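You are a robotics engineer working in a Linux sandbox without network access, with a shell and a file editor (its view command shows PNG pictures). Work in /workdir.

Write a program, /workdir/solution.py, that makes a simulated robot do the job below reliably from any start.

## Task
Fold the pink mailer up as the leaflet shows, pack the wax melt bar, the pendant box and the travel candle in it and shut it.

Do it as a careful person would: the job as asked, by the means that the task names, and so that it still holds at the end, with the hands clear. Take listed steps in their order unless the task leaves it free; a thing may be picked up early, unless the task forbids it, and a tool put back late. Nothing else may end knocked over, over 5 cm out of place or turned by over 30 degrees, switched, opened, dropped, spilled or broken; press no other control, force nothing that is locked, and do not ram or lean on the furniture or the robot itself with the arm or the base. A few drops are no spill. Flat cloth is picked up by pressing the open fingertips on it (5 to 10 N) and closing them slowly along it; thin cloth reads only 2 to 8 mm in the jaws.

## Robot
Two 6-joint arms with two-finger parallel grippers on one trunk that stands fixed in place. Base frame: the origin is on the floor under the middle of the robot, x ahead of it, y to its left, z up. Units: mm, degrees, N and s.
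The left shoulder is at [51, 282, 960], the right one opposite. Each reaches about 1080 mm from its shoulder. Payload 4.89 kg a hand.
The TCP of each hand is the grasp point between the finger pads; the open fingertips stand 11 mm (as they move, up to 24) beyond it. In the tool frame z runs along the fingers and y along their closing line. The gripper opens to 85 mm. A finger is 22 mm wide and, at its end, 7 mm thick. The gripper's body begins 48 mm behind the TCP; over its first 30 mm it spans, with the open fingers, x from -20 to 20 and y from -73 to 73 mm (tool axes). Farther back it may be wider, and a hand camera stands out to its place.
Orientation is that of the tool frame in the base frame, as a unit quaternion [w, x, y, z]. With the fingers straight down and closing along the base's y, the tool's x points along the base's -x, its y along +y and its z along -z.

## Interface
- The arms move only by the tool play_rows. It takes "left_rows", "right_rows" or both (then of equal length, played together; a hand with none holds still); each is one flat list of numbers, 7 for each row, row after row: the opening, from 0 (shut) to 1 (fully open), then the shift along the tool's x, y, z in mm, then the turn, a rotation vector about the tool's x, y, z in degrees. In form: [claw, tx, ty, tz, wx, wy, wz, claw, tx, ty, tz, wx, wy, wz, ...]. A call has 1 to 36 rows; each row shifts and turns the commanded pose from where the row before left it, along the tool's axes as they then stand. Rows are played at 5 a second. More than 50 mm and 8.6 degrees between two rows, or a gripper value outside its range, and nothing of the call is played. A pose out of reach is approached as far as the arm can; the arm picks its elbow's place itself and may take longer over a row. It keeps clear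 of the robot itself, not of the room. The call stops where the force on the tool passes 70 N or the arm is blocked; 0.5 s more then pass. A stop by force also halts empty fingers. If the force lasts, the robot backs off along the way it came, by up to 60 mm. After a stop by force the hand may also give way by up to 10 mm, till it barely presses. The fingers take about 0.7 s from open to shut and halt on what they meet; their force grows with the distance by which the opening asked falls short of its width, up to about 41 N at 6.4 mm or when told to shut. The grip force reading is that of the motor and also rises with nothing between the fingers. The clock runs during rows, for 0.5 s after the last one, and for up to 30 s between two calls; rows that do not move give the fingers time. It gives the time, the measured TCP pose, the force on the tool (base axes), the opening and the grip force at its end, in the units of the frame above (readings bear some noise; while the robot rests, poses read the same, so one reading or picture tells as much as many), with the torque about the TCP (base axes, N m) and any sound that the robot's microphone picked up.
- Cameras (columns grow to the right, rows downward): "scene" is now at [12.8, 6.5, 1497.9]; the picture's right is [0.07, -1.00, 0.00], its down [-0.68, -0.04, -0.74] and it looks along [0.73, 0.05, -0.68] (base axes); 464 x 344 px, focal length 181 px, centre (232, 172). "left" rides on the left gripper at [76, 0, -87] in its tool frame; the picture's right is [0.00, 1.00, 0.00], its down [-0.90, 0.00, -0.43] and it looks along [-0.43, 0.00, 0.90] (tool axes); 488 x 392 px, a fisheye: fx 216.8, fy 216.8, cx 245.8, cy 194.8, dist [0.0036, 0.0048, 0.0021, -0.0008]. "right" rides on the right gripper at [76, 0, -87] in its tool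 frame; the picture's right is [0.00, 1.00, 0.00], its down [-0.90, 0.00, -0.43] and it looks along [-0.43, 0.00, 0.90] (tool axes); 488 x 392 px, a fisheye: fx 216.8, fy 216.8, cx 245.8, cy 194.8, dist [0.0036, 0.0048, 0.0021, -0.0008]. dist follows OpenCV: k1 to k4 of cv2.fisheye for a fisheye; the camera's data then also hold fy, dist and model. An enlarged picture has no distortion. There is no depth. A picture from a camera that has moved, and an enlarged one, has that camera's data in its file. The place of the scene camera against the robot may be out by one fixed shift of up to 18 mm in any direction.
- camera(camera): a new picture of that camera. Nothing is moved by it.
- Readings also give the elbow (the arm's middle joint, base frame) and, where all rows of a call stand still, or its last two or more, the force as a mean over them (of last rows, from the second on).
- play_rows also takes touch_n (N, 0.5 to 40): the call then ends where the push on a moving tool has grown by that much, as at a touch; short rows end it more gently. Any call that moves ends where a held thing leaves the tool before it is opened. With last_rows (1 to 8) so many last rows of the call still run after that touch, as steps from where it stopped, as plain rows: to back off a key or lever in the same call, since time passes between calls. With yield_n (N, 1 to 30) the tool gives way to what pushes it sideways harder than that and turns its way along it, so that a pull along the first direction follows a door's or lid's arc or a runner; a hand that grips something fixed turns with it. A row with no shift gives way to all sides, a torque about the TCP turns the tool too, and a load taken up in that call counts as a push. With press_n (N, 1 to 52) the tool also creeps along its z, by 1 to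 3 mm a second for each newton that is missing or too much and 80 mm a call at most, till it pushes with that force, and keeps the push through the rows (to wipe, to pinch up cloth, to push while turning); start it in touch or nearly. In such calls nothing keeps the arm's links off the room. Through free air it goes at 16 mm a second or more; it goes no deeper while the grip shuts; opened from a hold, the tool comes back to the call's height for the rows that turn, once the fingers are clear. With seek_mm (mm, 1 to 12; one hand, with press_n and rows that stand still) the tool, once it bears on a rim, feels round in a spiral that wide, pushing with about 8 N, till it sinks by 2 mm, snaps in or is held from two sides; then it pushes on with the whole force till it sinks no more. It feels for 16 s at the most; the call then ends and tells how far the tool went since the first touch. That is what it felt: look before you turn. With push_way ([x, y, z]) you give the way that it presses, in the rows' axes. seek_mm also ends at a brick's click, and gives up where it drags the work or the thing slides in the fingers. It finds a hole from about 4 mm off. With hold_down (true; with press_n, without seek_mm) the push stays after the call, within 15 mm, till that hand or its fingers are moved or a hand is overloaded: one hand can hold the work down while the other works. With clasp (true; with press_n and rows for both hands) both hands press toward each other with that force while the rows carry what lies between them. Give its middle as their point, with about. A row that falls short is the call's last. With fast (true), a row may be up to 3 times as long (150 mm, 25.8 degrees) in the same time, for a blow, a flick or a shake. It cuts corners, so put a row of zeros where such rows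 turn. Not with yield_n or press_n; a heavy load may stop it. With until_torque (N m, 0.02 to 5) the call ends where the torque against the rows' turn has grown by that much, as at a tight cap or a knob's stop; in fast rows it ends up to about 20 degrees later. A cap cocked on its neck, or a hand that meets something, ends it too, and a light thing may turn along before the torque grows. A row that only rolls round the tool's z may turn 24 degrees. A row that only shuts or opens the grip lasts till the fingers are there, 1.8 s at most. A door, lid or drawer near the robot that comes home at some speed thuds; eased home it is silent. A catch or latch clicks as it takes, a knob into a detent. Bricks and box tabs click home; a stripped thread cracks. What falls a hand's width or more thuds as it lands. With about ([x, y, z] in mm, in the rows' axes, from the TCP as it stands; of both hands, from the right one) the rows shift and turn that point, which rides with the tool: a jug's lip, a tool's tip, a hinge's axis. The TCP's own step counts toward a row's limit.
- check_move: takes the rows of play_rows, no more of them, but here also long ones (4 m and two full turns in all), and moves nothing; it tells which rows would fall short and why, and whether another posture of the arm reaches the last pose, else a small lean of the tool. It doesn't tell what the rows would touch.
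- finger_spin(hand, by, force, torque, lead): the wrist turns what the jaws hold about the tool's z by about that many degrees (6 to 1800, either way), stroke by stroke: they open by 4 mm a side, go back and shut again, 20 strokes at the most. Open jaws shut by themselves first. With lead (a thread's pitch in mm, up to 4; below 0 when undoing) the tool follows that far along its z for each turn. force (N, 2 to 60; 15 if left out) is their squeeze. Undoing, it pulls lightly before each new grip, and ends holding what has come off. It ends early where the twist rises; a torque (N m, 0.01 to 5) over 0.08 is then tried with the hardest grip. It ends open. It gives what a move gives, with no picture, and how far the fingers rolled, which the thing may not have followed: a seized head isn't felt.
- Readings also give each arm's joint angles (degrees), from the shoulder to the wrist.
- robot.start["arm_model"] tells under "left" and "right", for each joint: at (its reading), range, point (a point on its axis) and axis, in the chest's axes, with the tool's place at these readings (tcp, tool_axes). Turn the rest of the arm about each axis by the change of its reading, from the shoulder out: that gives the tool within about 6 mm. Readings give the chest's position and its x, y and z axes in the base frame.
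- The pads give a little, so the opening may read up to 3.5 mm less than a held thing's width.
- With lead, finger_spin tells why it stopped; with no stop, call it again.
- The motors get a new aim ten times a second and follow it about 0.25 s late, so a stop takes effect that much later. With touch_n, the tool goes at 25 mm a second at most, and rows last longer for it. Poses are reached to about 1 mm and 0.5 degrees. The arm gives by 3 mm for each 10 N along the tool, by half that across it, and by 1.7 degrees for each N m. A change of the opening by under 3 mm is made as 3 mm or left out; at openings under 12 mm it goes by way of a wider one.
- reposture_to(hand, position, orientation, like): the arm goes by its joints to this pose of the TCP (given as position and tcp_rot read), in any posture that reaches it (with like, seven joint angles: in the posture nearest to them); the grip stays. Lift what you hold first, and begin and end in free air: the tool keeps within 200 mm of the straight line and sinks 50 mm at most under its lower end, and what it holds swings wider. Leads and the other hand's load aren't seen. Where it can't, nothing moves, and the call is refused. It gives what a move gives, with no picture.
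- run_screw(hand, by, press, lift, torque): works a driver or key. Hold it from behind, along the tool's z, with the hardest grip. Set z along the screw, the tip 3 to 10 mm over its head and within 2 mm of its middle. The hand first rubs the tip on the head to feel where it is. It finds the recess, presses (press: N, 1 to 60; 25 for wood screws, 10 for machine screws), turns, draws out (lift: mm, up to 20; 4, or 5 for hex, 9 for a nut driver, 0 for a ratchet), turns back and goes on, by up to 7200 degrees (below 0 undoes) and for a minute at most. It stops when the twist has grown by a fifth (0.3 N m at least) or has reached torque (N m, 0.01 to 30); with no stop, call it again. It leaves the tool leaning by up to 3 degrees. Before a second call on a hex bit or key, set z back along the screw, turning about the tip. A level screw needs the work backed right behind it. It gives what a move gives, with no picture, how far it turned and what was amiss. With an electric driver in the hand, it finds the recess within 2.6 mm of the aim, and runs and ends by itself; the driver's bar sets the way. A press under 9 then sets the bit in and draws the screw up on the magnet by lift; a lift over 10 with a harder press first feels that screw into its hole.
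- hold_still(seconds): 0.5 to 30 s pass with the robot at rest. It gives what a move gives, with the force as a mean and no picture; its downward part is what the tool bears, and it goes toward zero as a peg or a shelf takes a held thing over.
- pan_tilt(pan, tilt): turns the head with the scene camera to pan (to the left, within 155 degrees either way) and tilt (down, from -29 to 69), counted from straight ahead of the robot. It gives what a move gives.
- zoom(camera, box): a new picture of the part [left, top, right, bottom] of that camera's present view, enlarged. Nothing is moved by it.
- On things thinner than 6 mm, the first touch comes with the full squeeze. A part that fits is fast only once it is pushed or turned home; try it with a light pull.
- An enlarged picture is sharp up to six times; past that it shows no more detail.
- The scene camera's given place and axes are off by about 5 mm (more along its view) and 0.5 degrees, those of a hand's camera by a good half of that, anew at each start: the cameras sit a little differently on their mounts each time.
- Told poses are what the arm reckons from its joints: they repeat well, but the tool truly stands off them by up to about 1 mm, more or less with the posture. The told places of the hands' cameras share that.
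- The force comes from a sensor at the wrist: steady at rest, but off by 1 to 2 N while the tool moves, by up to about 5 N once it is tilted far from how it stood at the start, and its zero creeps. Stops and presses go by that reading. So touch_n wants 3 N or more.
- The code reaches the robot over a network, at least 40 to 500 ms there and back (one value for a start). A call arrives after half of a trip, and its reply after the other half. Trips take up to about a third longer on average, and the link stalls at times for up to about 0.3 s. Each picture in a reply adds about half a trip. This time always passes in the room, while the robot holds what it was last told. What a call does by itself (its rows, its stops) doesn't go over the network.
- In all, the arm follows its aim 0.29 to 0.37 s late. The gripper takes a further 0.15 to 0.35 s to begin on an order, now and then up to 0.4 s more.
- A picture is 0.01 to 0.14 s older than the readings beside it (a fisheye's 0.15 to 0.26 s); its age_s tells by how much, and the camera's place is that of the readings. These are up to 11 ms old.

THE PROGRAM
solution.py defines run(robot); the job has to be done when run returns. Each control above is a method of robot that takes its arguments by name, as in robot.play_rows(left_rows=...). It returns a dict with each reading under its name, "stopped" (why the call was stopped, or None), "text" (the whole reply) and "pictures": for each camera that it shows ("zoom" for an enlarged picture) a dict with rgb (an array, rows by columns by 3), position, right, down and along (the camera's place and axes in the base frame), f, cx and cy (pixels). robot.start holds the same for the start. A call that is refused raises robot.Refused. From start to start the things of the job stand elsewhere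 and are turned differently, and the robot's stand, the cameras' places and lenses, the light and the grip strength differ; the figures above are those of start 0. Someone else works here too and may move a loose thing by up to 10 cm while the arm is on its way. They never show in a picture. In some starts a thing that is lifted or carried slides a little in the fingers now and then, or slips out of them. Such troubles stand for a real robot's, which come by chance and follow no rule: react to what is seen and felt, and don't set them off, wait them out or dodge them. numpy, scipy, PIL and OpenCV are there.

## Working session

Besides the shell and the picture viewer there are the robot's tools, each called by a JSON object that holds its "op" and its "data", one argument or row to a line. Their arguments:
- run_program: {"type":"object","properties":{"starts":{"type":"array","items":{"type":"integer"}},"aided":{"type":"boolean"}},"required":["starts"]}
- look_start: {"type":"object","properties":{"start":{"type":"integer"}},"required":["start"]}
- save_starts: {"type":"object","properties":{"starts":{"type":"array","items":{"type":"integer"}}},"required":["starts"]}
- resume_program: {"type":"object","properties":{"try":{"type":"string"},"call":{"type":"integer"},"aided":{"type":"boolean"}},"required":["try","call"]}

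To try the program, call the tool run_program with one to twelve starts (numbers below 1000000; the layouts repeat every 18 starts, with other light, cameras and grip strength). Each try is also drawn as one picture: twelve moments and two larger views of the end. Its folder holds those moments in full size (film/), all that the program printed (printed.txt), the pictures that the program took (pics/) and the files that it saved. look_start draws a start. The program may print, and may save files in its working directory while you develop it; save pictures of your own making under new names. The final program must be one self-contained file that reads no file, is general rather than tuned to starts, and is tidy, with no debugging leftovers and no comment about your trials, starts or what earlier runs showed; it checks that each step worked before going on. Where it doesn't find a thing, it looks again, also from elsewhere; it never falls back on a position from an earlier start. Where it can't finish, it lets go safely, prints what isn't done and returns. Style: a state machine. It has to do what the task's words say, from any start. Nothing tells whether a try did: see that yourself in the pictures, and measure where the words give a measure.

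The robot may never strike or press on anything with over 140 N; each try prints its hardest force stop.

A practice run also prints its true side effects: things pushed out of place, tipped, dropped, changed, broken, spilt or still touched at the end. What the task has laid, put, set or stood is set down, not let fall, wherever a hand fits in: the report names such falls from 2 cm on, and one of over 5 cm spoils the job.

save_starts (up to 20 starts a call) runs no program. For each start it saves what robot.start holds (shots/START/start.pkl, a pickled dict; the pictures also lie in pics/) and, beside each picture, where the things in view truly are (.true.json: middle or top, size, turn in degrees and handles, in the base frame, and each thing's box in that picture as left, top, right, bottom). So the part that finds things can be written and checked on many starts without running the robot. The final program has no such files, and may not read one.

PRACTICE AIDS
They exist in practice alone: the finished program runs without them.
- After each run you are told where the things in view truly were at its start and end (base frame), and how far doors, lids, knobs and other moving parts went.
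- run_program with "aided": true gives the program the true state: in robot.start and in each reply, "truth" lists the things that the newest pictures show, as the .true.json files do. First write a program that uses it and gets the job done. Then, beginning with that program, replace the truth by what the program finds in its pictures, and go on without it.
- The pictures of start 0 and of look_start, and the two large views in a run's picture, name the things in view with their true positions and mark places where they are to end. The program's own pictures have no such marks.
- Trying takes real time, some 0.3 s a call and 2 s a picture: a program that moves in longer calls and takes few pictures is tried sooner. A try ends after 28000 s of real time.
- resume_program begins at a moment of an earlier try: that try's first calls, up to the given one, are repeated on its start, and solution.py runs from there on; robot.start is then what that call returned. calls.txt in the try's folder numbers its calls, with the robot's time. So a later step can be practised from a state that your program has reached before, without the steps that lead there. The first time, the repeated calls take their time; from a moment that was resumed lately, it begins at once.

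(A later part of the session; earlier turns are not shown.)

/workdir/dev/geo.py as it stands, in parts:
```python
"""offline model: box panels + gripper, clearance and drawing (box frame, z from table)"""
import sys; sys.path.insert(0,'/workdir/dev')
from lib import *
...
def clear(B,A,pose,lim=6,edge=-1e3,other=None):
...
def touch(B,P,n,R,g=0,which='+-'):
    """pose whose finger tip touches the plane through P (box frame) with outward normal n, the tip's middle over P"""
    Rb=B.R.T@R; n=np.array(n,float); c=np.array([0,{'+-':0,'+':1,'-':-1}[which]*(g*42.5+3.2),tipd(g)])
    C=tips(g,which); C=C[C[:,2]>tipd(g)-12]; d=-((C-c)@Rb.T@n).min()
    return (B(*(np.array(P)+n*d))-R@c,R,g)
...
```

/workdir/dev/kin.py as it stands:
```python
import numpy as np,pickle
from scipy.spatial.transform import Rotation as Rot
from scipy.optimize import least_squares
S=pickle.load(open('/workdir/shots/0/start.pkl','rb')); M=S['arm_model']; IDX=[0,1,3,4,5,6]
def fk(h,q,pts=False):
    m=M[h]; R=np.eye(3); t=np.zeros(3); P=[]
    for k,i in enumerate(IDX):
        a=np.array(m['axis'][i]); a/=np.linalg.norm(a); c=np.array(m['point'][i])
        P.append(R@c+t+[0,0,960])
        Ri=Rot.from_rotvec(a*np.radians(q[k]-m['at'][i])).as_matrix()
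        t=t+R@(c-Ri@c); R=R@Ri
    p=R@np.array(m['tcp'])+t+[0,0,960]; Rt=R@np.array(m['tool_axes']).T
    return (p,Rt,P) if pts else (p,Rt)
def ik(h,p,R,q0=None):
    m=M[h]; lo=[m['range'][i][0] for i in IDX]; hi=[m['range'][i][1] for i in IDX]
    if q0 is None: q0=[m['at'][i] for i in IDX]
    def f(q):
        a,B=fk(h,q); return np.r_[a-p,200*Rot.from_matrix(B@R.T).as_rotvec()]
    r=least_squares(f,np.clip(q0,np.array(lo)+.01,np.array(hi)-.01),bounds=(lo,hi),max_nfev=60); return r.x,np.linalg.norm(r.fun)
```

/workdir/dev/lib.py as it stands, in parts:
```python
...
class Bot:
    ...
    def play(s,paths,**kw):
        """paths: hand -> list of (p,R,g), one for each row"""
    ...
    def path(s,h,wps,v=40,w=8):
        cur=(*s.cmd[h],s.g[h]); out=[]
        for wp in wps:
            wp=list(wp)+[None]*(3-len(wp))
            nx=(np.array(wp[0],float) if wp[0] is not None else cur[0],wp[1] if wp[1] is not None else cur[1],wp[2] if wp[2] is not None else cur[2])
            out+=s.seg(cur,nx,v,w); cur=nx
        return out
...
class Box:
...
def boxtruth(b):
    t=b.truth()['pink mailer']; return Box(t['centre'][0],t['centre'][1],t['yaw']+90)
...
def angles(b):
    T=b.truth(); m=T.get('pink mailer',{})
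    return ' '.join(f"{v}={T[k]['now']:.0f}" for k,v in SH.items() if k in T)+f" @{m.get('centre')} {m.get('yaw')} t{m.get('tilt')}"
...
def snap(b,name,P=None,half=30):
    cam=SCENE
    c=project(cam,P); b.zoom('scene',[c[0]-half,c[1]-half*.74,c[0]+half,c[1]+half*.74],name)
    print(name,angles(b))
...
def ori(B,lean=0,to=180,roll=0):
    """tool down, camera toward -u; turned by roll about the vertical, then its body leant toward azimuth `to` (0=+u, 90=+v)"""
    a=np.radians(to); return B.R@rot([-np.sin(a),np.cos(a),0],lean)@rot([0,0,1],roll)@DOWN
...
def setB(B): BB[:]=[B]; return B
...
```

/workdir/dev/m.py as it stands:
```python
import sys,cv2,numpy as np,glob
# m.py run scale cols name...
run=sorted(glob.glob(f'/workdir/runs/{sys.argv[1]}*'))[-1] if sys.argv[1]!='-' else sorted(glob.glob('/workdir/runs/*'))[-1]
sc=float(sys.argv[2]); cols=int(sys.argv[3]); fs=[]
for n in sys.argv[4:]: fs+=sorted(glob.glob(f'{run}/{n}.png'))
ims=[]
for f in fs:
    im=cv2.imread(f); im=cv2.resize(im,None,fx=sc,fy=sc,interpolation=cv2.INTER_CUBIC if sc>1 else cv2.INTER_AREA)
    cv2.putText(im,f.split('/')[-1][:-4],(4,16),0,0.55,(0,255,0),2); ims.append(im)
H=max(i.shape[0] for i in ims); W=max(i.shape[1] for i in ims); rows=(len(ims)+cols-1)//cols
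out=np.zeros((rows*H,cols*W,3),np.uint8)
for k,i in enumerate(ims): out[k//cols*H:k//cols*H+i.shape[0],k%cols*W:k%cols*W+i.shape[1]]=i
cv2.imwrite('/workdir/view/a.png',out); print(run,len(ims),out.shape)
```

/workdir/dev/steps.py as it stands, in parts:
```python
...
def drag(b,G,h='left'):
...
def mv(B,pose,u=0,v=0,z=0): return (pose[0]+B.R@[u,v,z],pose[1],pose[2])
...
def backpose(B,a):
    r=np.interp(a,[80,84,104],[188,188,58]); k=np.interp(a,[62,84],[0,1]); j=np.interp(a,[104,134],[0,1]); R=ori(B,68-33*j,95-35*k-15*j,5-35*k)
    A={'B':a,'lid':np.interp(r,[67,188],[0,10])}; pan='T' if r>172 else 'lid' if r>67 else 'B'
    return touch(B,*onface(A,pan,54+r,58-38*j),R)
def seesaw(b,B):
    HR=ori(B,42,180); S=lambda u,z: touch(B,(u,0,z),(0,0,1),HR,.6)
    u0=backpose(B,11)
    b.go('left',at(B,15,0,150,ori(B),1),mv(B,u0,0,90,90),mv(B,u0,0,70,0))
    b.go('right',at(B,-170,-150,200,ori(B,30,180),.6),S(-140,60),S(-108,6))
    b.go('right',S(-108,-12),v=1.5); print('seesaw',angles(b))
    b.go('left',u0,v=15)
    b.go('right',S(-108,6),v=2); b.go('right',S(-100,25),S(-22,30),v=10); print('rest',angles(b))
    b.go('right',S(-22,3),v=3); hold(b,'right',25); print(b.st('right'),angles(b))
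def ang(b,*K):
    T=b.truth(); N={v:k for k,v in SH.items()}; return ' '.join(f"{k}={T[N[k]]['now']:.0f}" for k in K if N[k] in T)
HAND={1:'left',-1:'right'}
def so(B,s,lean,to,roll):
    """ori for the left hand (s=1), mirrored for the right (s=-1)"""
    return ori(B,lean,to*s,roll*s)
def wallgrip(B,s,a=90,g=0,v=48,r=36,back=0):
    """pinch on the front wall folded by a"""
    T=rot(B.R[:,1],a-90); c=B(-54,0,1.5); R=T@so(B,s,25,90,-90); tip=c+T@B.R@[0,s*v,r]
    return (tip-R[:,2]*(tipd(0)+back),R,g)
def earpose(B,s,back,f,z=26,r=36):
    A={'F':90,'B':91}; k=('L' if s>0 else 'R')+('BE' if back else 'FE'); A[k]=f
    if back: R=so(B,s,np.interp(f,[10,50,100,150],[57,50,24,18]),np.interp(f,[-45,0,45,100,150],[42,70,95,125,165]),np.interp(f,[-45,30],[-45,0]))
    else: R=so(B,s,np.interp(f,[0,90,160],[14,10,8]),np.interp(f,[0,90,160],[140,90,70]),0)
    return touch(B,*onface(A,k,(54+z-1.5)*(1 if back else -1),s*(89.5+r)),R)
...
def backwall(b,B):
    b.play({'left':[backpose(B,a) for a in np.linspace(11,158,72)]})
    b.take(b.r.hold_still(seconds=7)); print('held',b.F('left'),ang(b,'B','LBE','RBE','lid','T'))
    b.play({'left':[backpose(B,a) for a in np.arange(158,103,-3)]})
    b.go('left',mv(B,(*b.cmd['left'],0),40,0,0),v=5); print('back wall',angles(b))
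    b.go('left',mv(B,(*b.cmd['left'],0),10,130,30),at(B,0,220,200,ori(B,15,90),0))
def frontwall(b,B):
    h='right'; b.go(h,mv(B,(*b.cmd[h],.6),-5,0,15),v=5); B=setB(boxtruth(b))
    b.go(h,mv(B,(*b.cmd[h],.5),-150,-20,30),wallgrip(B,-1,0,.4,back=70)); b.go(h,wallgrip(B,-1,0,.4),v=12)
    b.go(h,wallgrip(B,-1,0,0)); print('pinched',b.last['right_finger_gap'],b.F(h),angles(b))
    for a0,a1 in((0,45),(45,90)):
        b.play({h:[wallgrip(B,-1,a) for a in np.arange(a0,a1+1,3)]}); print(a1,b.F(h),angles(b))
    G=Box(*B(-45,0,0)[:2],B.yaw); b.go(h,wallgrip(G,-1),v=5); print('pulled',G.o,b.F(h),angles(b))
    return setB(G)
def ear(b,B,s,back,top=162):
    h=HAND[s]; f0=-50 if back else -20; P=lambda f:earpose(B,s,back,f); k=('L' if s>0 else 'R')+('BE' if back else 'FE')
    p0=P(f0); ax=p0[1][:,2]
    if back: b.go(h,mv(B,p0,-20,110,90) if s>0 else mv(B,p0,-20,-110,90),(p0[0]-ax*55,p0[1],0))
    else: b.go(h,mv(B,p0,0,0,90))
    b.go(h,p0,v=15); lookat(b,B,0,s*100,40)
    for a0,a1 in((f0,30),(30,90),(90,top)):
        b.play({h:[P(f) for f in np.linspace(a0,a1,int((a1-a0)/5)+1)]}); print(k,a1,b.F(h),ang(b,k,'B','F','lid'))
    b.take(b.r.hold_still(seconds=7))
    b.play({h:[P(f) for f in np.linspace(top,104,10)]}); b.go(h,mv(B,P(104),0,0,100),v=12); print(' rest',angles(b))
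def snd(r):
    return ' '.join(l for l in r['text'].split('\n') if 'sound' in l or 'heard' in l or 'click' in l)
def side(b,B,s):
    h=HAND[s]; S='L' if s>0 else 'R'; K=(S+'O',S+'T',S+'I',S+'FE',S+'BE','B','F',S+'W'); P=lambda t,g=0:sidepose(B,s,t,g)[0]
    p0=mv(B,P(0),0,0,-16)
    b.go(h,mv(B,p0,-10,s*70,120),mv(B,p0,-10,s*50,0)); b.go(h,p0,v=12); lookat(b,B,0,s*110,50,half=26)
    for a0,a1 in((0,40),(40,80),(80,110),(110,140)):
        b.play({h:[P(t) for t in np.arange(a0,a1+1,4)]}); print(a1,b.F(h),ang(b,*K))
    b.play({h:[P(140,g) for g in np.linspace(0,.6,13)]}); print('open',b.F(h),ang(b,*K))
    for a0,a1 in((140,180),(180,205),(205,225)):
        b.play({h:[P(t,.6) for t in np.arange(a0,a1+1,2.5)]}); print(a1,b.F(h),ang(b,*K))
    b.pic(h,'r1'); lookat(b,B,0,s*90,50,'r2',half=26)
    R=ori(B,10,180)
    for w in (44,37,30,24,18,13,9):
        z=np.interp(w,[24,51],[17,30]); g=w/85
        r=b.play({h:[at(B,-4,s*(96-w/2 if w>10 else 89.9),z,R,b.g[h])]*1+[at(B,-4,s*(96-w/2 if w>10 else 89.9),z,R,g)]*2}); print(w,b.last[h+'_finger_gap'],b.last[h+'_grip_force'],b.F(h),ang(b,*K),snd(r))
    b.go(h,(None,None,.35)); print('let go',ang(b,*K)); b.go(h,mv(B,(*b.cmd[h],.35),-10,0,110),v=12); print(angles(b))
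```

{"op": "resume_program", "data": {
  "try": "022_start0",
  "call": 57,
  "aided": true
}}

```text
start 0: the program ran to its end; ended at 226 s after 23 calls; force stops 0; side effects: order mailer front is still touched; picture: runs/023_start0/film.png
truly, at the start (base frame, mm): pink mailer middle [772.0, 156.0, 741.0], turned -88.0 degrees; wax melt bar middle [1012.0, -197.0, 752.0], turned -73.0 degrees; pink mailer inside top [776.0, 156.0, 743.0], turned -88.0 degrees; pendant box middle [929.0, -217.0, 752.0], turned -80.0 degrees; travel candle middle [847.0, -237.0, 752.0], turned -70.0 degrees; pink mailer left front ear middle [681.0, 266.0, 741.0], turned to -0.0 degrees (shut 90.0, open 0.0); pink mailer front wall middle [685.0, 153.0, 741.0], turned to 0.0 degrees (shut 90.0, open 0.0); pink mailer left outer wall middle [767.0, 284.0, 741.0], turned to -0.0 degrees (shut 90.0, open 0.0); pink mailer left wall top middle [765.0, 321.0, 741.0], turned to 0.0 degrees (shut 90.0, open 0.0); pink mailer left inner wall middle [764.0, 358.0, 741.0], turned to 0.0 degrees (shut 90.0, open 0.0); pink mailer right front ear middle [691.0, 39.0, 741.0], turned to -0.0 degrees (shut 90.0, open 0.0); pink mailer left back ear middle [854.0, 274.0, 741.0], turned to 0.0 degrees (shut 90.0, open 0.0); pink mailer back wall middle [860.0, 160.0, 741.0], turned to -0.0 degrees (shut 90.0, open 0.0); pink mailer right outer wall middle [778.0, 29.0, 741.0], turned to -0.0 degrees (shut 90.0, open 0.0); pink mailer right wall top middle [779.0, -8.0, 741.0], turned to 0.0 degrees (shut 90.0, open 0.0)
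truly, at the end (base frame, mm): pink mailer middle [612.0, 199.0, 742.0], turned -90.0 degrees; wax melt bar middle [1012.0, -197.0, 752.0], turned -73.0 degrees; pink mailer inside top [616.0, 199.0, 743.0], turned -90.0 degrees; pendant box middle [929.0, -217.0, 752.0], turned -80.0 degrees; travel candle middle [847.0, -237.0, 752.0], turned -70.0 degrees; pink mailer right front ear middle [559.0, 85.0, 774.0], turned to 0.0 degrees (shut 90.0, open 0.0); pink mailer front wall middle [558.0, 199.0, 775.0], turned to 89.9 degrees (shut 90.0, open 0.0); pink mailer left wall top middle [612.0, 289.0, 811.0], turned to 72.3 degrees (shut 90.0, open 0.0); pink mailer right outer wall middle [613.0, 72.0, 742.0], turned to 0.2 degrees (shut 90.0, open 0.0); pink mailer left lid wing middle [694.0, 307.0, 858.0], turned to 0.0 degrees (shut 90.0, open 0.0); pink mailer left inner wall middle [612.0, 286.0, 778.0], turned to 106.8 degrees (shut 90.0, open 0.0); pink mailer left outer wall middle [612.0, 293.0, 776.0], turned to 89.8 degrees (shut 90.0, open 0.0); pink mailer left front ear middle [582.0, 289.0, 774.0], turned to 89.5 degrees (shut 90.0, open 0.0); pink mailer back wall middle [671.0, 199.0, 775.0], turned to 82.3 degrees (shut 90.0, open 0.0); pink mailer right wall top middle [613.0, 34.0, 742.0], turned to -0.0 degrees (shut 90.0, open 0.0); pink mailer right back ear middle [679.0, 87.0, 773.0], turned to -20.3 degrees (shut 90.0, open 0.0)
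truly, parts that move: pink mailer left front ear turns from 90 (shut) to 0 (open) degrees: -0 at the start, -0 to 95.2 on the way, 89.5 at the end; pink mailer front wall turns from 90 (shut) to 0 (open) degrees: 0 at the start, 0 to 92.1 on the way, 89.9 at the end; pink mailer left outer wall turns from 90 (shut) to 0 (open) degrees: -0 at the start, -0 to 90.5 on the way, 89.8 at the end; pink mailer left wall top turns from 90 (shut) to 0 (open) degrees: 0 at the start, 0 to 84.5 on the way, 72.3 at the end; pink mailer left inner wall turns from 90 (shut) to 0 (open) degrees: 0 at the start, 0 to 108.8 on the way, 106.8 at the end; pink mailer right front ear turns from 90 (shut) to 0 (open) degrees: -0 at the start, -0 to -0 on the way, 0 at the end; pink mailer left back ear turns from 90 (shut) to 0 (open) degrees: 0 at the start, 0 to 91.4 on the way, 89.5 at the end; pink mailer back wall turns from 90 (shut) to 0 (open) degrees: -0 at the start, -0 to 88.4 on the way, 82.3 at the end
40 [-1.3 -0.3 -1.3] LO=30 LT=8 LI=7 LFE=95 LBE=90 B=83 F=91
80 [-0.1 -0.3 -0.7] LO=68 LT=7 LI=6 LFE=95 LBE=90 B=83 F=91 LW=0
110 [-0.7  0.8 -0.3] LO=90 LT=8 LI=7 LFE=95 LBE=90 B=83 F=91 LW=0
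140 [-0.4  1.4  1.8] LO=90 LT=31 LI=13 LFE=95 LBE=91 B=83 F=92 LW=0
open [ 0.4 -0.5  1.7] LO=90 LT=35 LI=11 LFE=95 LBE=91 B=83 F=92 LW=0
180 [-0.3 -0.7  2.5] LO=89 LT=75 LI=11 LFE=95 LBE=90 B=82 F=92 LW=0
205 [0.7 0.4 2.9] LO=89 LT=76 LI=35 LFE=95 LBE=90 B=82 F=91 LW=0
225 [-0.4 -0.4  1.9] LO=89 LT=76 LI=56 LFE=95 LBE=90 B=82 F=91 LW=0
44 42.9 2.3 [0.8 1.8 0.9] LO=89 LT=83 LI=61 LFE=95 LBE=91 B=82 F=91 LW=0 
37 37.4 0.7 [ 0.7 -0.2  0.3] LO=89 LT=83 LI=67 LFE=94 LBE=90 B=82 F=91 LW=0 
30 30.3 0.4 [ 0.6 -0.9  0.9] LO=89 LT=84 LI=74 LFE=92 LBE=89 B=82 F=91 LW=0 
24 24.4 0.4 [ 0.9 -1.   0.3] LO=89 LT=84 LI=81 LFE=91 LBE=89 B=83 F=91 LW=0 
18 18.9 5.8 [ 0.3 -2.   0.8] LO=89 LT=77 LI=93 LFE=90 LBE=89 B=83 F=91 LW=0 
  stopped: stopped in row 3 (left hand): the held thing left the tool; the commanded pose is now the measured one
13 13.3 0.3 [-0.2 -1.  -0.6] LO=90 LT=70 LI=107 LFE=90 LBE=90 B=83 F=91 LW=0 
9 9.6 1.9 [0.5 0.5 0.4] LO=90 LT=71 LI=109 LFE=90 LBE=90 B=83 F=90 LW=0 
let go LO=90 LT=72 LI=107 LFE=90 LBE=90 B=83 F=90 LW=0
LFE=90 RFE=0 LBE=90 F=90 B=82 LO=90 RO=0 LT=72 RT=-0 LI=107 LW=0 @[612.0, 199.0, 742.0] -90.0 t0
taken
```

```bash
cd /workdir
cat runs/023_start0/calls.txt | tail -14; python3 dev/m.py - 1.1 3 'r*'
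```

```text
67 202.5 s play_rows
68 205.2 s play_rows
69 205.6 s camera
70 206.0 s zoom
71 208.3 s play_rows
72 210.4 s play_rows
73 212.4 s play_rows
74 214.3 s play_rows
75 216.5 s play_rows
76 218.7 s play_rows
77 220.4 s play_rows
78 222.0 s play_rows
79 225.0 s play_rows
80 225.3 s camera
/workdir/runs/023_start0 3 (431, 1611, 3)
```

View /workdir/view/a.png

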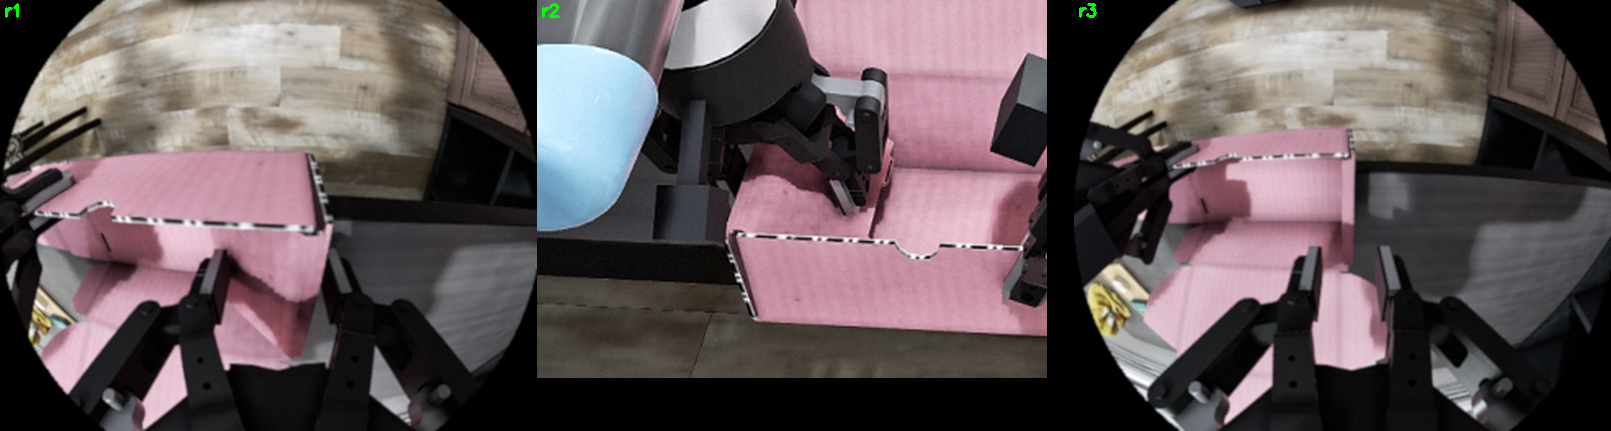

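```bash
cd /workdir && python3 - <<'E'
s=open('dev/lib.py').read()
s=s.replace("""        s.n+=1
""","""        s.n+=1
        for l in r.get('text','').split('\\n'):
            if l.strip() and not l.startswith(('left_','right_','clock','chest','head','taken','truth','stopped')): print('   >>',s.n,l[:160])
""")
open('dev/lib.py','w').write(s)
s=open('dev/steps.py').read()
s=s.replace("R=ori(B,68-33*j,95-35*k-15*j,5-35*k)","R=ori(B,68-38*j,95-35*k-45*j,5-35*k+20*j)").replace("58-38*j","58-48*j")
s=s.replace("HR=ori(B,42,180)","HR=ori(B,56,180)").replace("S(-22,30)","S(-27,30)").replace("S(-22,3)","S(-27,3)")
open('dev/steps.py','w').write(s)
E
cat > /tmp/t.py <<'E'
import sys; sys.path.insert(0,'/workdir/dev')
from steps import *
import kin
B=Box(672,200,0); q=None
H=touch(B,(-27,0,3),(0,0,1),ori(B,56,180),.6)
for a in (160,165,170):
  for l in range(0,-70,-2):
    if '-' not in clear(B,{'B':a,'lid':l},H,lim=0).replace('pad-','').replace('floor:pad+=-0.0',''): print(a,'lid',l); break
for a in (104,110,120,130,140,150,160,170):
    P=backpose(B,a); p,R,g=P; q,e=kin.ik('left',p,R,q); e_=np.interp(a,[135,155,170],[0,-60,-90]); print(a,q,round(e,1),clear(B,{'B':a,'LBE':e_,'RBE':e_,'lid':min(0,(130-a)*1.1)},P,lim=14))
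E
python3 /tmp/t.py
```

```text
104 [-13.6  61.8  54.5  56.7  47.8 -68.5] 0.0 B:pad+=0.0 lid:pad-=0.8 LBE:pad+=13.1 LW:pad+=10.9
110 [-10.2  60.8  52.7  60.4  55.4 -53.9] 0.0 B:pad+=0.0 lid:pad-=1.9
120 [ -4.5  57.5  54.2  68.6  67.2 -32.9] 0.0 B:pad+=-0.0 lid:pad+=1.5
130 [  1.1  52.3  61.5  80.7  77.5 -15.3] 0.0 B:pad+=-0.0 lid:pad+=0.5
140 [ 3.1 49.5 67.  87.8 81.  -9.2] 0.0 B:pad+=-0.0 lid:pad+=0.1
150 [ 3.2 49.2 69.1 89.6 81.  -9.1] 0.0 B:pad+=-0.0 lid:pad+=-0.1
160 [ 3.2 49.2 70.4 90.9 81.  -9.1] 0.0 B:pad+=-0.0 lid:pad+=2.1
170 [ 3.2 49.4 71.3 92.  81.  -9.1] 0.0 floor:pad+=8.1 B:pad+=-0.0 lid:pad+=4.4 table:pad+=11.1
```

```bash
cd /workdir && python3 - <<'E'
s=open('dev/steps.py').read()
s=s.replace("""    b.play({'left':[backpose(B,a) for a in np.linspace(11,158,72)]})
""","""    b.play({'left':[backpose(B,a) for a in np.linspace(11,158,72)]})
    for a in (162,166,170):
        b.play({'left':[backpose(B,a-2),backpose(B,a)]}); print(a,b.F('left'),ang(b,'B','LBE','RBE','lid','T'))
""").replace("np.arange(158,103,-3)","np.arange(168,109,-3)")
s=s.replace("mv(B,(*b.cmd[h],.6),-5,0,15)","mv(B,(*b.cmd[h],.6),0,0,15)").replace("f0=-50 if back","f0=-70 if back").replace("def ear(b,B,s,back,top=162):\n","def ear(b,B,s,back):\n    top=163 if back else 156\n")
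s=s.replace("np.interp(f,[-45,0,45,100,150],[42,70,95,125,165]),np.interp(f,[-45,30],[-45,0])","np.interp(f,[-70,0,45,100,150],[20,70,95,125,165]),np.interp(f,[-70,30],[-65,0])")
s=s.replace("r=b.play({h:[at(B,-4,s*(96","r=b.play({h:[at(B,-4,s*(96").replace(",snd(r))",")")
s+='''
def swap(b,B,s):
    h,o=HAND[s],HAND[-s]
    b.go(h,wallgrip(B,s,g=.3,back=110)); b.go(h,wallgrip(B,s,g=.3),v=15); b.go(h,wallgrip(B,s)); print('swap',b.F(h),b.F(o),b.last[h+'_finger_gap'])
    b.go(o,wallgrip(B,-s,g=.3)); b.go(o,wallgrip(B,-s,g=.3,back=110),v=15); b.go(o,at(B,-10,-s*200,190,so(B,-s,20,90,0),0)); print(angles(b))
'''
open('dev/steps.py','w').write(s)
E
cat > /tmp/t.py <<'E'
import sys; sys.path.insert(0,'/workdir/dev')
from steps import *
import kin
B=Box(620,200,0)
for f in (-70,-60,-45,-20,0):
    P=earpose(B,1,1,f); A={'F':90,'B':92,'lid':-22,'LBE':f}
    q,e=kin.ik('left',*P[:2]); q2,e2=kin.ik('right',*earpose(B,-1,1,f)[:2]); print(f,round(e),round(e2),q2,clear(B,A,P,lim=14))
E
python3 /tmp/t.py
```

```text
-70 0 48 [ 18.6  86.7   2.   50.7  53.3 -54.6] LBE:pad+=0.1
-60 0 31 [ 17.5  87.1   2.   49.8  50.6 -52.3] LBE:pad+=0.2
-45 0 3 [ 16.   87.7   2.   48.4  47.1 -49.3] LBE:pad+=0.2
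-20 0 0 [ 13.2  64.2  53.9  89.1  38.5 -33.6] LBE:pad-=0.5
0 0 0 [ 11.9  56.8  74.8 119.3  33.9 -14.2] LBE:pad-=0.5
```

```bash
cd /workdir && python3 - <<'E'
s=open('dev/steps.py').read()
s=s.replace("np.interp(f,[-70,0,45,100,150],[20,70,95,125,165]),np.interp(f,[-70,30],[-65,0])","np.interp(f,[0,45,100,150],[72,95,125,165]),np.interp(f,[0,30],[-18,0])")
s=s.replace("""    A={'F':90,'B':91}; k=(""","""    if back and f<0: return mv(B,earpose(B,s,back,0),-f*.78,s*f*.3,0)
    A={'F':90,'B':91}; k=(""")
open('dev/steps.py','w').write(s)
E
cat > /tmp/t.py <<'E'
import sys; sys.path.insert(0,'/workdir/dev')
from steps import *
import kin
B=Box(620,200,0)
for f in (-70,-60,-45,-30,-15,0):
    P=earpose(B,1,1,f)
    for e_ in range(-60,10,2):
        A={'F':90,'B':92,'lid':-22,'LBE':e_}
        if 'LBE' not in clear(B,A,P,lim=0.5): break
    q,e=kin.ik('left',*P[:2]); q2,e2=kin.ik('right',*earpose(B,-1,1,f)[:2]); print(f,e_,round(e),round(e2),q2,clear(B,A,P,lim=20))
E
python3 /tmp/t.py
cat > solution.py <<'E'
import sys; sys.path.insert(0,'/workdir/dev')
from steps import *
def run(robot):
    b=Bot(robot); B=setB(boxtruth(b))
    b.go('left',at(B,15,0,100,ori(B),1))
    B=drag(b,Box(664,200,0))
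    seesaw(b,B); backwall(b,B); print('calls',b.n)
    B=frontwall(b,B); print('calls',b.n)
    ear(b,B,1,1); ear(b,B,1,0); print('calls',b.n)
    swap(b,B,1); ear(b,B,-1,1); ear(b,B,-1,0); print('calls',b.n); snap(b,'s1',B(0,0,60),40)
    side(b,B,-1); print('calls',b.n); swap(b,B,-1); side(b,B,1); snap(b,'s2',B(0,0,60),40)
E
```

```text
-70 -60 0 0 [ 12.5  63.1  62.2 116.8  33.4 -10.1] LBE:pad+=13.6
-60 -60 0 0 [ 12.4  62.   64.5 117.9  33.4 -10.3] LBE:pad+=5.2
-45 -48 0 0 [ 12.2  60.5  67.7 119.4  33.4 -10.5] LBE:pad+=1.3
-30 -32 0 0 [ 12.1  59.1  70.9 120.9  33.5 -10.8] LBE:pad+=1.9
-15 -60 0 0 [ 11.9  57.7  73.9 122.3  33.5 -11. ] LBE:pad-=2.7 LW:kn2-=18.1
0 -60 0 0 [ 11.8  56.3  76.8 123.6  33.5 -11.3] LBE:pad-=12.4 LO:pad+=17.9 LW:kn2-=18.7
```

{"op": "run_program", "data": {
  "starts": [0],
  "aided": true
}}

```text
start 0: the program ran to its end; ended at 358 s after 128 calls; force stops 0; side effects: order mailer front is still touched; order mailer right inner is still touched; picture: runs/024_start0/film.png
truly, at the start (base frame, mm): pink mailer middle [772.0, 156.0, 741.0], turned -88.0 degrees; wax melt bar middle [1012.0, -197.0, 752.0], turned -73.0 degrees; pink mailer inside top [776.0, 156.0, 743.0], turned -88.0 degrees; pendant box middle [929.0, -217.0, 752.0], turned -80.0 degrees; travel candle middle [847.0, -237.0, 752.0], turned -70.0 degrees; pink mailer left front ear middle [681.0, 266.0, 741.0], turned to -0.0 degrees (shut 90.0, open 0.0); pink mailer front wall middle [685.0, 153.0, 741.0], turned to 0.0 degrees (shut 90.0, open 0.0); pink mailer left outer wall middle [767.0, 284.0, 741.0], turned to -0.0 degrees (shut 90.0, open 0.0); pink mailer left wall top middle [765.0, 321.0, 741.0], turned to 0.0 degrees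 (shut 90.0, open 0.0); pink mailer left inner wall middle [764.0, 358.0, 741.0], turned to 0.0 degrees (shut 90.0, open 0.0); pink mailer right front ear middle [691.0, 39.0, 741.0], turned to -0.0 degrees (shut 90.0, open 0.0); pink mailer left back ear middle [854.0, 274.0, 741.0], turned to 0.0 degrees (shut 90.0, open 0.0); pink mailer back wall middle [860.0, 160.0, 741.0], turned to -0.0 degrees (shut 90.0, open 0.0); pink mailer right outer wall middle [778.0, 29.0, 741.0], turned to -0.0 degrees (shut 90.0, open 0.0); pink mailer right wall top middle [779.0, -8.0, 741.0], turned to 0.0 degrees (shut 90.0, open 0.0)
truly, at the end (base frame, mm): pink mailer middle [617.0, 197.0, 743.0], turned -92.0 degrees; wax melt bar middle [1012.0, -197.0, 752.0], turned -73.0 degrees; pink mailer inside top [621.0, 197.0, 744.0], turned -92.0 degrees; pendant box middle [929.0, -217.0, 752.0], turned -80.0 degrees; pink mailer right front ear middle [581.0, 108.0, 771.0], turned to 88.7 degrees (shut 90.0, open 0.0); pink mailer right inner wall middle [607.0, 110.0, 809.0], turned to 85.4 degrees (shut 90.0, open 0.0); pink mailer front wall middle [561.0, 200.0, 771.0], turned to 91.3 degrees (shut 90.0, open 0.0); pink mailer right outer wall middle [609.0, 90.0, 773.0], turned to 65.5 degrees (shut 90.0, open 0.0); pink mailer left inner wall middle [614.0, 302.0, 815.0], turned to 64.7 degrees (shut 90.0, open 0.0); pink mailer right wall top middle [605.0, 77.0, 807.0], turned to 31.7 degrees (shut 90.0, open 0.0); pink mailer left lid wing middle [679.0, 301.0, 867.0], turned to 0.0 degrees (shut 90.0, open 0.0); pink mailer right back ear middle [644.0, 117.0, 779.0], turned to 118.0 degrees (shut 90.0, open 0.0); pink mailer left wall top middle [617.0, 333.0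, 800.0], turned to 42.4 degrees (shut 90.0, open 0.0); pink mailer back wall middle [668.0, 195.0, 782.0], turned to 88.2 degrees (shut 90.0, open 0.0); pink mailer left front ear middle [589.0, 289.0, 772.0], turned to 89.1 degrees (shut 90.0, open 0.0); pink mailer left back ear middle [649.0, 286.0, 779.0], turned to 89.6 degrees (shut 90.0, open 0.0)
truly, parts that move: pink mailer left front ear turns from 90 (shut) to 0 (open) degrees: -0 at the start, -0 to 153.9 on the way, 89.1 at the end; pink mailer front wall turns from 90 (shut) to 0 (open) degrees: 0 at the start, -3 to 94.1 on the way, 91.3 at the end; pink mailer left outer wall turns from 90 (shut) to 0 (open) degrees: -0 at the start, -0 to 90.4 on the way, 89.4 at the end; pink mailer left wall top turns from 90 (shut) to 0 (open) degrees: 0 at the start, 0 to 73.2 on the way, 42.4 at the end; pink mailer left inner wall turns from 90 (shut) to 0 (open) degrees: 0 at the start, 0 to 111.4 on the way, 64.7 at the end; pink mailer right front ear turns from 90 (shut) to 0 (open) degrees: -0 at the start, -0 to 155.6 on the way, 88.7 at the end; pink mailer left back ear turns from 90 (shut) to 0 (open) degrees: 0 at the start, -73.5 to 159.8 on the way, 89.6 at the end; pink mailer back wall turns from 90 (shut) to 0 (open) degrees: -0 at the start, -0.3 to 159.8 on the way, 88.2 at the end
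ft joints allow a turn about the tool's z of: [130.0, -220.0]
40 [-0.4 -0.8 -1.5] LO=30 LT=8 LI=7 B=87 F=92
   >> 110 left joints allow a turn about the tool's z of: [150.0, -190.0]
80 [-0.1 -0.1 -0.6] LO=67 LT=7 LI=6 LFE=91 F=92 LW=0
   >> 111 left joints allow a turn about the tool's z of: [160.0, -180.0]
110 [ 0.4  0.5 -0.3] LO=90 LT=7 LI=6 LBE=95 F=92 LW=0
   >> 112 left joints allow a turn about the tool's z of: [170.0, -180.0]
140 [0.7 1.2 1.2] LO=90 LT=29 LI=13 F=92 LW=0
   >> 113 left joints allow a turn about the tool's z of: [160.0, -180.0]
open [-0.1 -0.3  1.6] LO=90 LT=34 LI=11 LBE=95 F=92 LW=0
   >> 114 left joints allow a turn about the tool's z of: [170.0, -180.0]
180 [ 0.  -1.7  3.7] LO=90 LT=70 LI=16 LFE=91 LBE=95 F=92 LW=0
   >> 115 left joints allow a turn about the tool's z of: [170.0, -170.0]
205 [0.1 0.6 3.4] LO=90 LT=71 LI=40 LFE=91 LBE=95 F=91
   >> 116 left joints allow a turn about the tool's z of: [170.0, -170.0]
225 [ 0.9 -0.5  2.7] LO=90 LT=71 LI=63 LFE=91 LBE=95 F=91
   >> 118 8.93 times; it has an f, cx and cy of its own
   >> 119 left joints allow a turn about the tool's z of: [170.0, -170.0]
44 44.8 1.0 [ 0.8 -0.5  1.2] LO=89 LT=72 LI=72 LFE=91 LBE=95 F=91
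   >> 120 left joints allow a turn about the tool's z of: [170.0, -170.0]
37 36.6 0.7 [ 0.6 -1.   0.8] LO=89 LT=72 LI=81 LFE=91 LBE=94 F=91
   >> 121 left joints allow a turn about the tool's z of: [170.0, -170.0]
30 30.0 0.3 [ 1.1 -1.3 -0.1] LO=89 LT=73 LI=88 LFE=91 LBE=92 F=91
   >> 122 left joints allow a turn about the tool's z of: [170.0, -170.0]
24 24.4 0.1 [ 0.9 -1.1  0.8] LO=89 LT=73 LI=94 LFE=91 LBE=91 F=91
   >> 123 left joints allow a turn about the tool's z of: [170.0, -170.0]
18 18.9 1.5 [ 1.7 -2.6 -0.3] LO=90 LT=72 LI=101 LFE=90 LBE=89 F=91
   >> 124 left joints allow a turn about the tool's z of: [170.0, -170.0]
13 12.9 1.6 [ 1.4 -2.7 -0.5] LO=90 LT=69 LI=110 LFE=90 LBE=90 F=91
   >> 125 left joints allow a turn about the tool's z of: [170.0, -170.0]
9 10.4 3.4 [-0.4 -4.8 -0.3] LO=90 LT=69 LI=111 LFE=90 LBE=90 F=91
   >> 126 left joints allow a turn about the tool's z of: [170.0, -170.0]
let go LO=89 LT=66 LI=103 LFE=90 LBE=90 F=91
   >> 127 left joints allow a turn about the tool's z of: [170.0, -170.0]
LFE=89 RFE=89 RBE=118 F=91 B=88 RO=66 LT=42 RT=32 LI=65 RI=85 LW=0 @[617.0, 198.0, 743.0] -92.0 t5
   >> 128 5.80 times; it has an f, cx and cy of its own
s2 LFE=89 RFE=89 RBE=118 F=91 B=88 RO=66 LT=42 RT=32 LI=65 RI=85 LW=0 @[617.0, 197.0, 743.0] -92.0 t5
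```

```bash
cd /workdir && sed -i "s/'taken','truth','stopped'))/'taken','truth','stopped','left joints','right joints')) and 'of its own' not in l/" dev/lib.py && grep -v -e 'joints allow' -e 'of its own' runs/024_start0/printed.txt | cut -c1-150 | sed -n 5,58p; python3 dev/m.py - 1.2 2 's1' 's2' r1 r2
```

```text
162 [ 6.2 -2.7 16.6] B=153 LBE=-50 RBE=-50 lid=-20 T=0
166 [ 4.4 -2.5 18.4] B=156 LBE=-60 RBE=-60 lid=-24 T=0
170 [ 3.4 -2.1 20.6] B=159 LBE=-70 RBE=-70 lid=-29 T=-0
held [ 3.1 -2.1 19.5] B=160 LBE=-74 RBE=-74 lid=-30 T=-0
back wall LFE=0 RFE=0 LBE=-41 RBE=-41 F=0 B=95 LO=0 RO=0 lid=-13 LW=0 T=-0 @[663.0, 198.0, 741.0] -91.0 t0
calls 26
  SHORT right [-2.  -0.7 -7.5] 1.2 clock: 83.3 left_position: [668.8, 425.4, 962.9] left_tcp_rot: [-0.002, 0.01, 0.991, -0.135] left_contact_force: [0
pinched 3.3 [ 3.3 -5.5  3.5] LFE=0 RFE=0 RBE=-41 F=-0 B=94 RO=0 RT=0 RI=-0 lid=-13 LW=0 RW=0 @[663.0, 199.0, 742.0] -91.0 t0
45 [ 1.1 -3.4  4. ] LFE=0 RFE=0 RBE=-41 F=44 B=93 RO=0 RT=0 RI=-0 lid=-13 LW=0 RW=0 @[664.0, 199.0, 741.0] -91.0 t0
90 [0.1 1.1 7. ] LFE=0 RFE=0 RBE=-41 F=90 B=93 RO=0 RT=0 RI=-0 lid=-13 LW=0 RW=0 @[662.0, 199.0, 741.0] -91.0 t0
pulled [618.  199.8 740. ] [ 2.  -0.7  2.8] LFE=0 RFE=0 RBE=-41 F=93 B=91 RO=0 RT=0 RI=-0 lid=-13 LW=0 RW=0 @[617.0, 199.0, 742.0] -91.0 t3
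calls 33
LBE 30 [ 0.4 -1.6 -1.2] LBE=24 B=91 F=94
LBE 90 [ 0.3  0.5 -0.1] LBE=90 B=92 F=94
LBE 163 [-0.3  1.2  0.6] LBE=160 B=83 F=93 lid=-13
 rest LFE=0 RFE=0 LBE=95 RBE=-41 F=93 B=82 RO=0 RT=-0 lid=-13 LW=0 T=-0 @[617.0, 200.0, 742.0] -91.0 t3
LFE 30 [-2.1 -0.2  0.1] LFE=25 B=82 F=93
LFE 90 [-0.7  1.3  0.4] LFE=89 B=82 F=92
LFE 156 [ 1.2  0.1 -0.1] LFE=154 B=82 F=93
 rest LFE=114 RFE=0 LBE=95 RBE=-41 F=93 B=82 LO=0 RO=0 RT=-0 lid=-13 LW=0 @[617.0, 200.0, 742.0] -91.0 t3
calls 51
swap [-1.8 -1.1  0.1] [1.5 0.2 3.2] 3.0
LFE=91 RFE=0 LBE=95 F=91 B=81 LO=0 LT=0 LI=0 lid=-13 LW=0 RW=0 @[619.0, 201.0, 742.0] -91.0 t1
RBE 30 [ 1.2 -1.4 -0.8] RBE=28 B=89 F=92
RBE 90 [ 0.9 -3.6 -1.7] RBE=87 B=92 F=92
RBE 163 [-0.7 -2.3  0.3] RBE=154 B=85 F=91 lid=-13
 rest LFE=91 RFE=0 LBE=95 RBE=90 F=92 B=80 LO=0 RO=0 LT=0 lid=-13 RW=0 @[619.0, 201.0, 742.0] -91.0 t2
RFE 30 [-1.9 -1.1 -0.2] RFE=22 B=80 F=91
RFE 90 [-0.2 -1.6 -0.6] RFE=86 B=80 F=91
RFE 156 [ 1.  -1.3  0. ] RFE=156 B=80 F=91
 rest LFE=91 RFE=92 LBE=95 RBE=90 F=91 B=80 LO=0 RO=0 LT=0 lid=-13 RW=0 @[619.0, 201.0, 742.0] -91.0 t2
calls 75
s1 LFE=91 RFE=92 LBE=95 RBE=90 F=91 B=80 LO=0 RO=0 LT=0 lid=-13 RW=0 @[619.0, 201.0, 742.0] -91.0 t2
40 [ 0.  -3.3 -1.1] RO=29 RT=8 RI=7 RFE=92 RBE=90 B=80 F=91
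80 [ 0.5 -3.2 -0.9] RO=67 RT=7 RI=6 RFE=92 RBE=90 B=80 F=91 RW=0
110 [ 0.2 -3.1 -1.3] RO=90 RT=7 RI=6 RFE=92 RBE=90 B=80 F=91 RW=0
140 [ 0.3 -3.5  0. ] RO=90 RT=30 RI=13 RFE=92 RBE=90 F=91 RW=0
open [ 0.3 -2.   1.9] RO=90 RT=36 RI=11 RFE=92 RBE=90 B=80 F=91 RW=0
180 [ 1.  -1.1  2. ] RO=90 RT=64 RI=23 RFE=92 RBE=90 B=81 F=92 RW=0
205 [ 0.3 -1.6  2.2] RO=90 RT=68 RI=46 RFE=92 RBE=90 B=81 F=91 RW=0
225 [ 0.5 -0.6  1.3] RO=90 RT=69 RI=66 RFE=92 RBE=90 B=82 F=91 RW=0
44 44.0 0.3 [ 0.3 -0.3  0. ] RO=88 RT=72 RI=74 RFE=92 RBE=89 B=82 F=91 RW=0
37 37.4 0.8 [ 0.1  0.3 -0.2] RO=88 RT=72 RI=81 RFE=92 RBE=89 B=82 F=91 RW=0
30 30.3 0.6 [0.6 0.3 0.1] RO=89 RT=72 RI=88 RFE=92 RBE=89 B=82 F=91 RW=0
24 24.4 0.7 [-0.2  0.2  0.4] RO=89 RT=73 RI=94 RFE=90 RBE=89 B=82 F=91 RW=0
18 18.5 0.7 [ 0.2  0.8 -0.9] RO=89 RT=72 RI=101 RFE=90 RBE=89 B=82 F=91 RW=0
13 12.9 1.8 [ 0.4  1.7 -0.2] RO=90 RT=70 RI=107 RFE=90 RBE=90 B=82 F=91 RW=0
  stopped: stopped in row 3 (right hand): the held thing left the tool; the commanded pose is now the measured one
9 9.6 1.2 [ 0.3 -0.3 -0.5] RO=90 RT=69 RI=111 RFE=90 RBE=90 B=82 F=91 RW=0
let go RO=89 RT=66 RI=104 RFE=90 RBE=89 B=82 F=90 RW=0
LFE=91 RFE=90 LBE=95 RBE=88 F=89 B=82 LO=0 RO=51 RT=42 RI=64 RW=0 @[619.0, 200.0, 742.0] -91.0 t0
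calls 98
  SHORT right [3.7 1.9 5.4] 1.5 clock: 295.2 left_position: [564.0, 258.2, 798.3] left_tcp_rot: [0.156, 0.703, 0.678, -0.146] left_contact_force: [-4.
  stopped: stopped in row 1 (right hand): the held thing left the tool; the commanded pose is now the measured one
/workdir/runs/024_start0 4 (940, 1172, 3)
```

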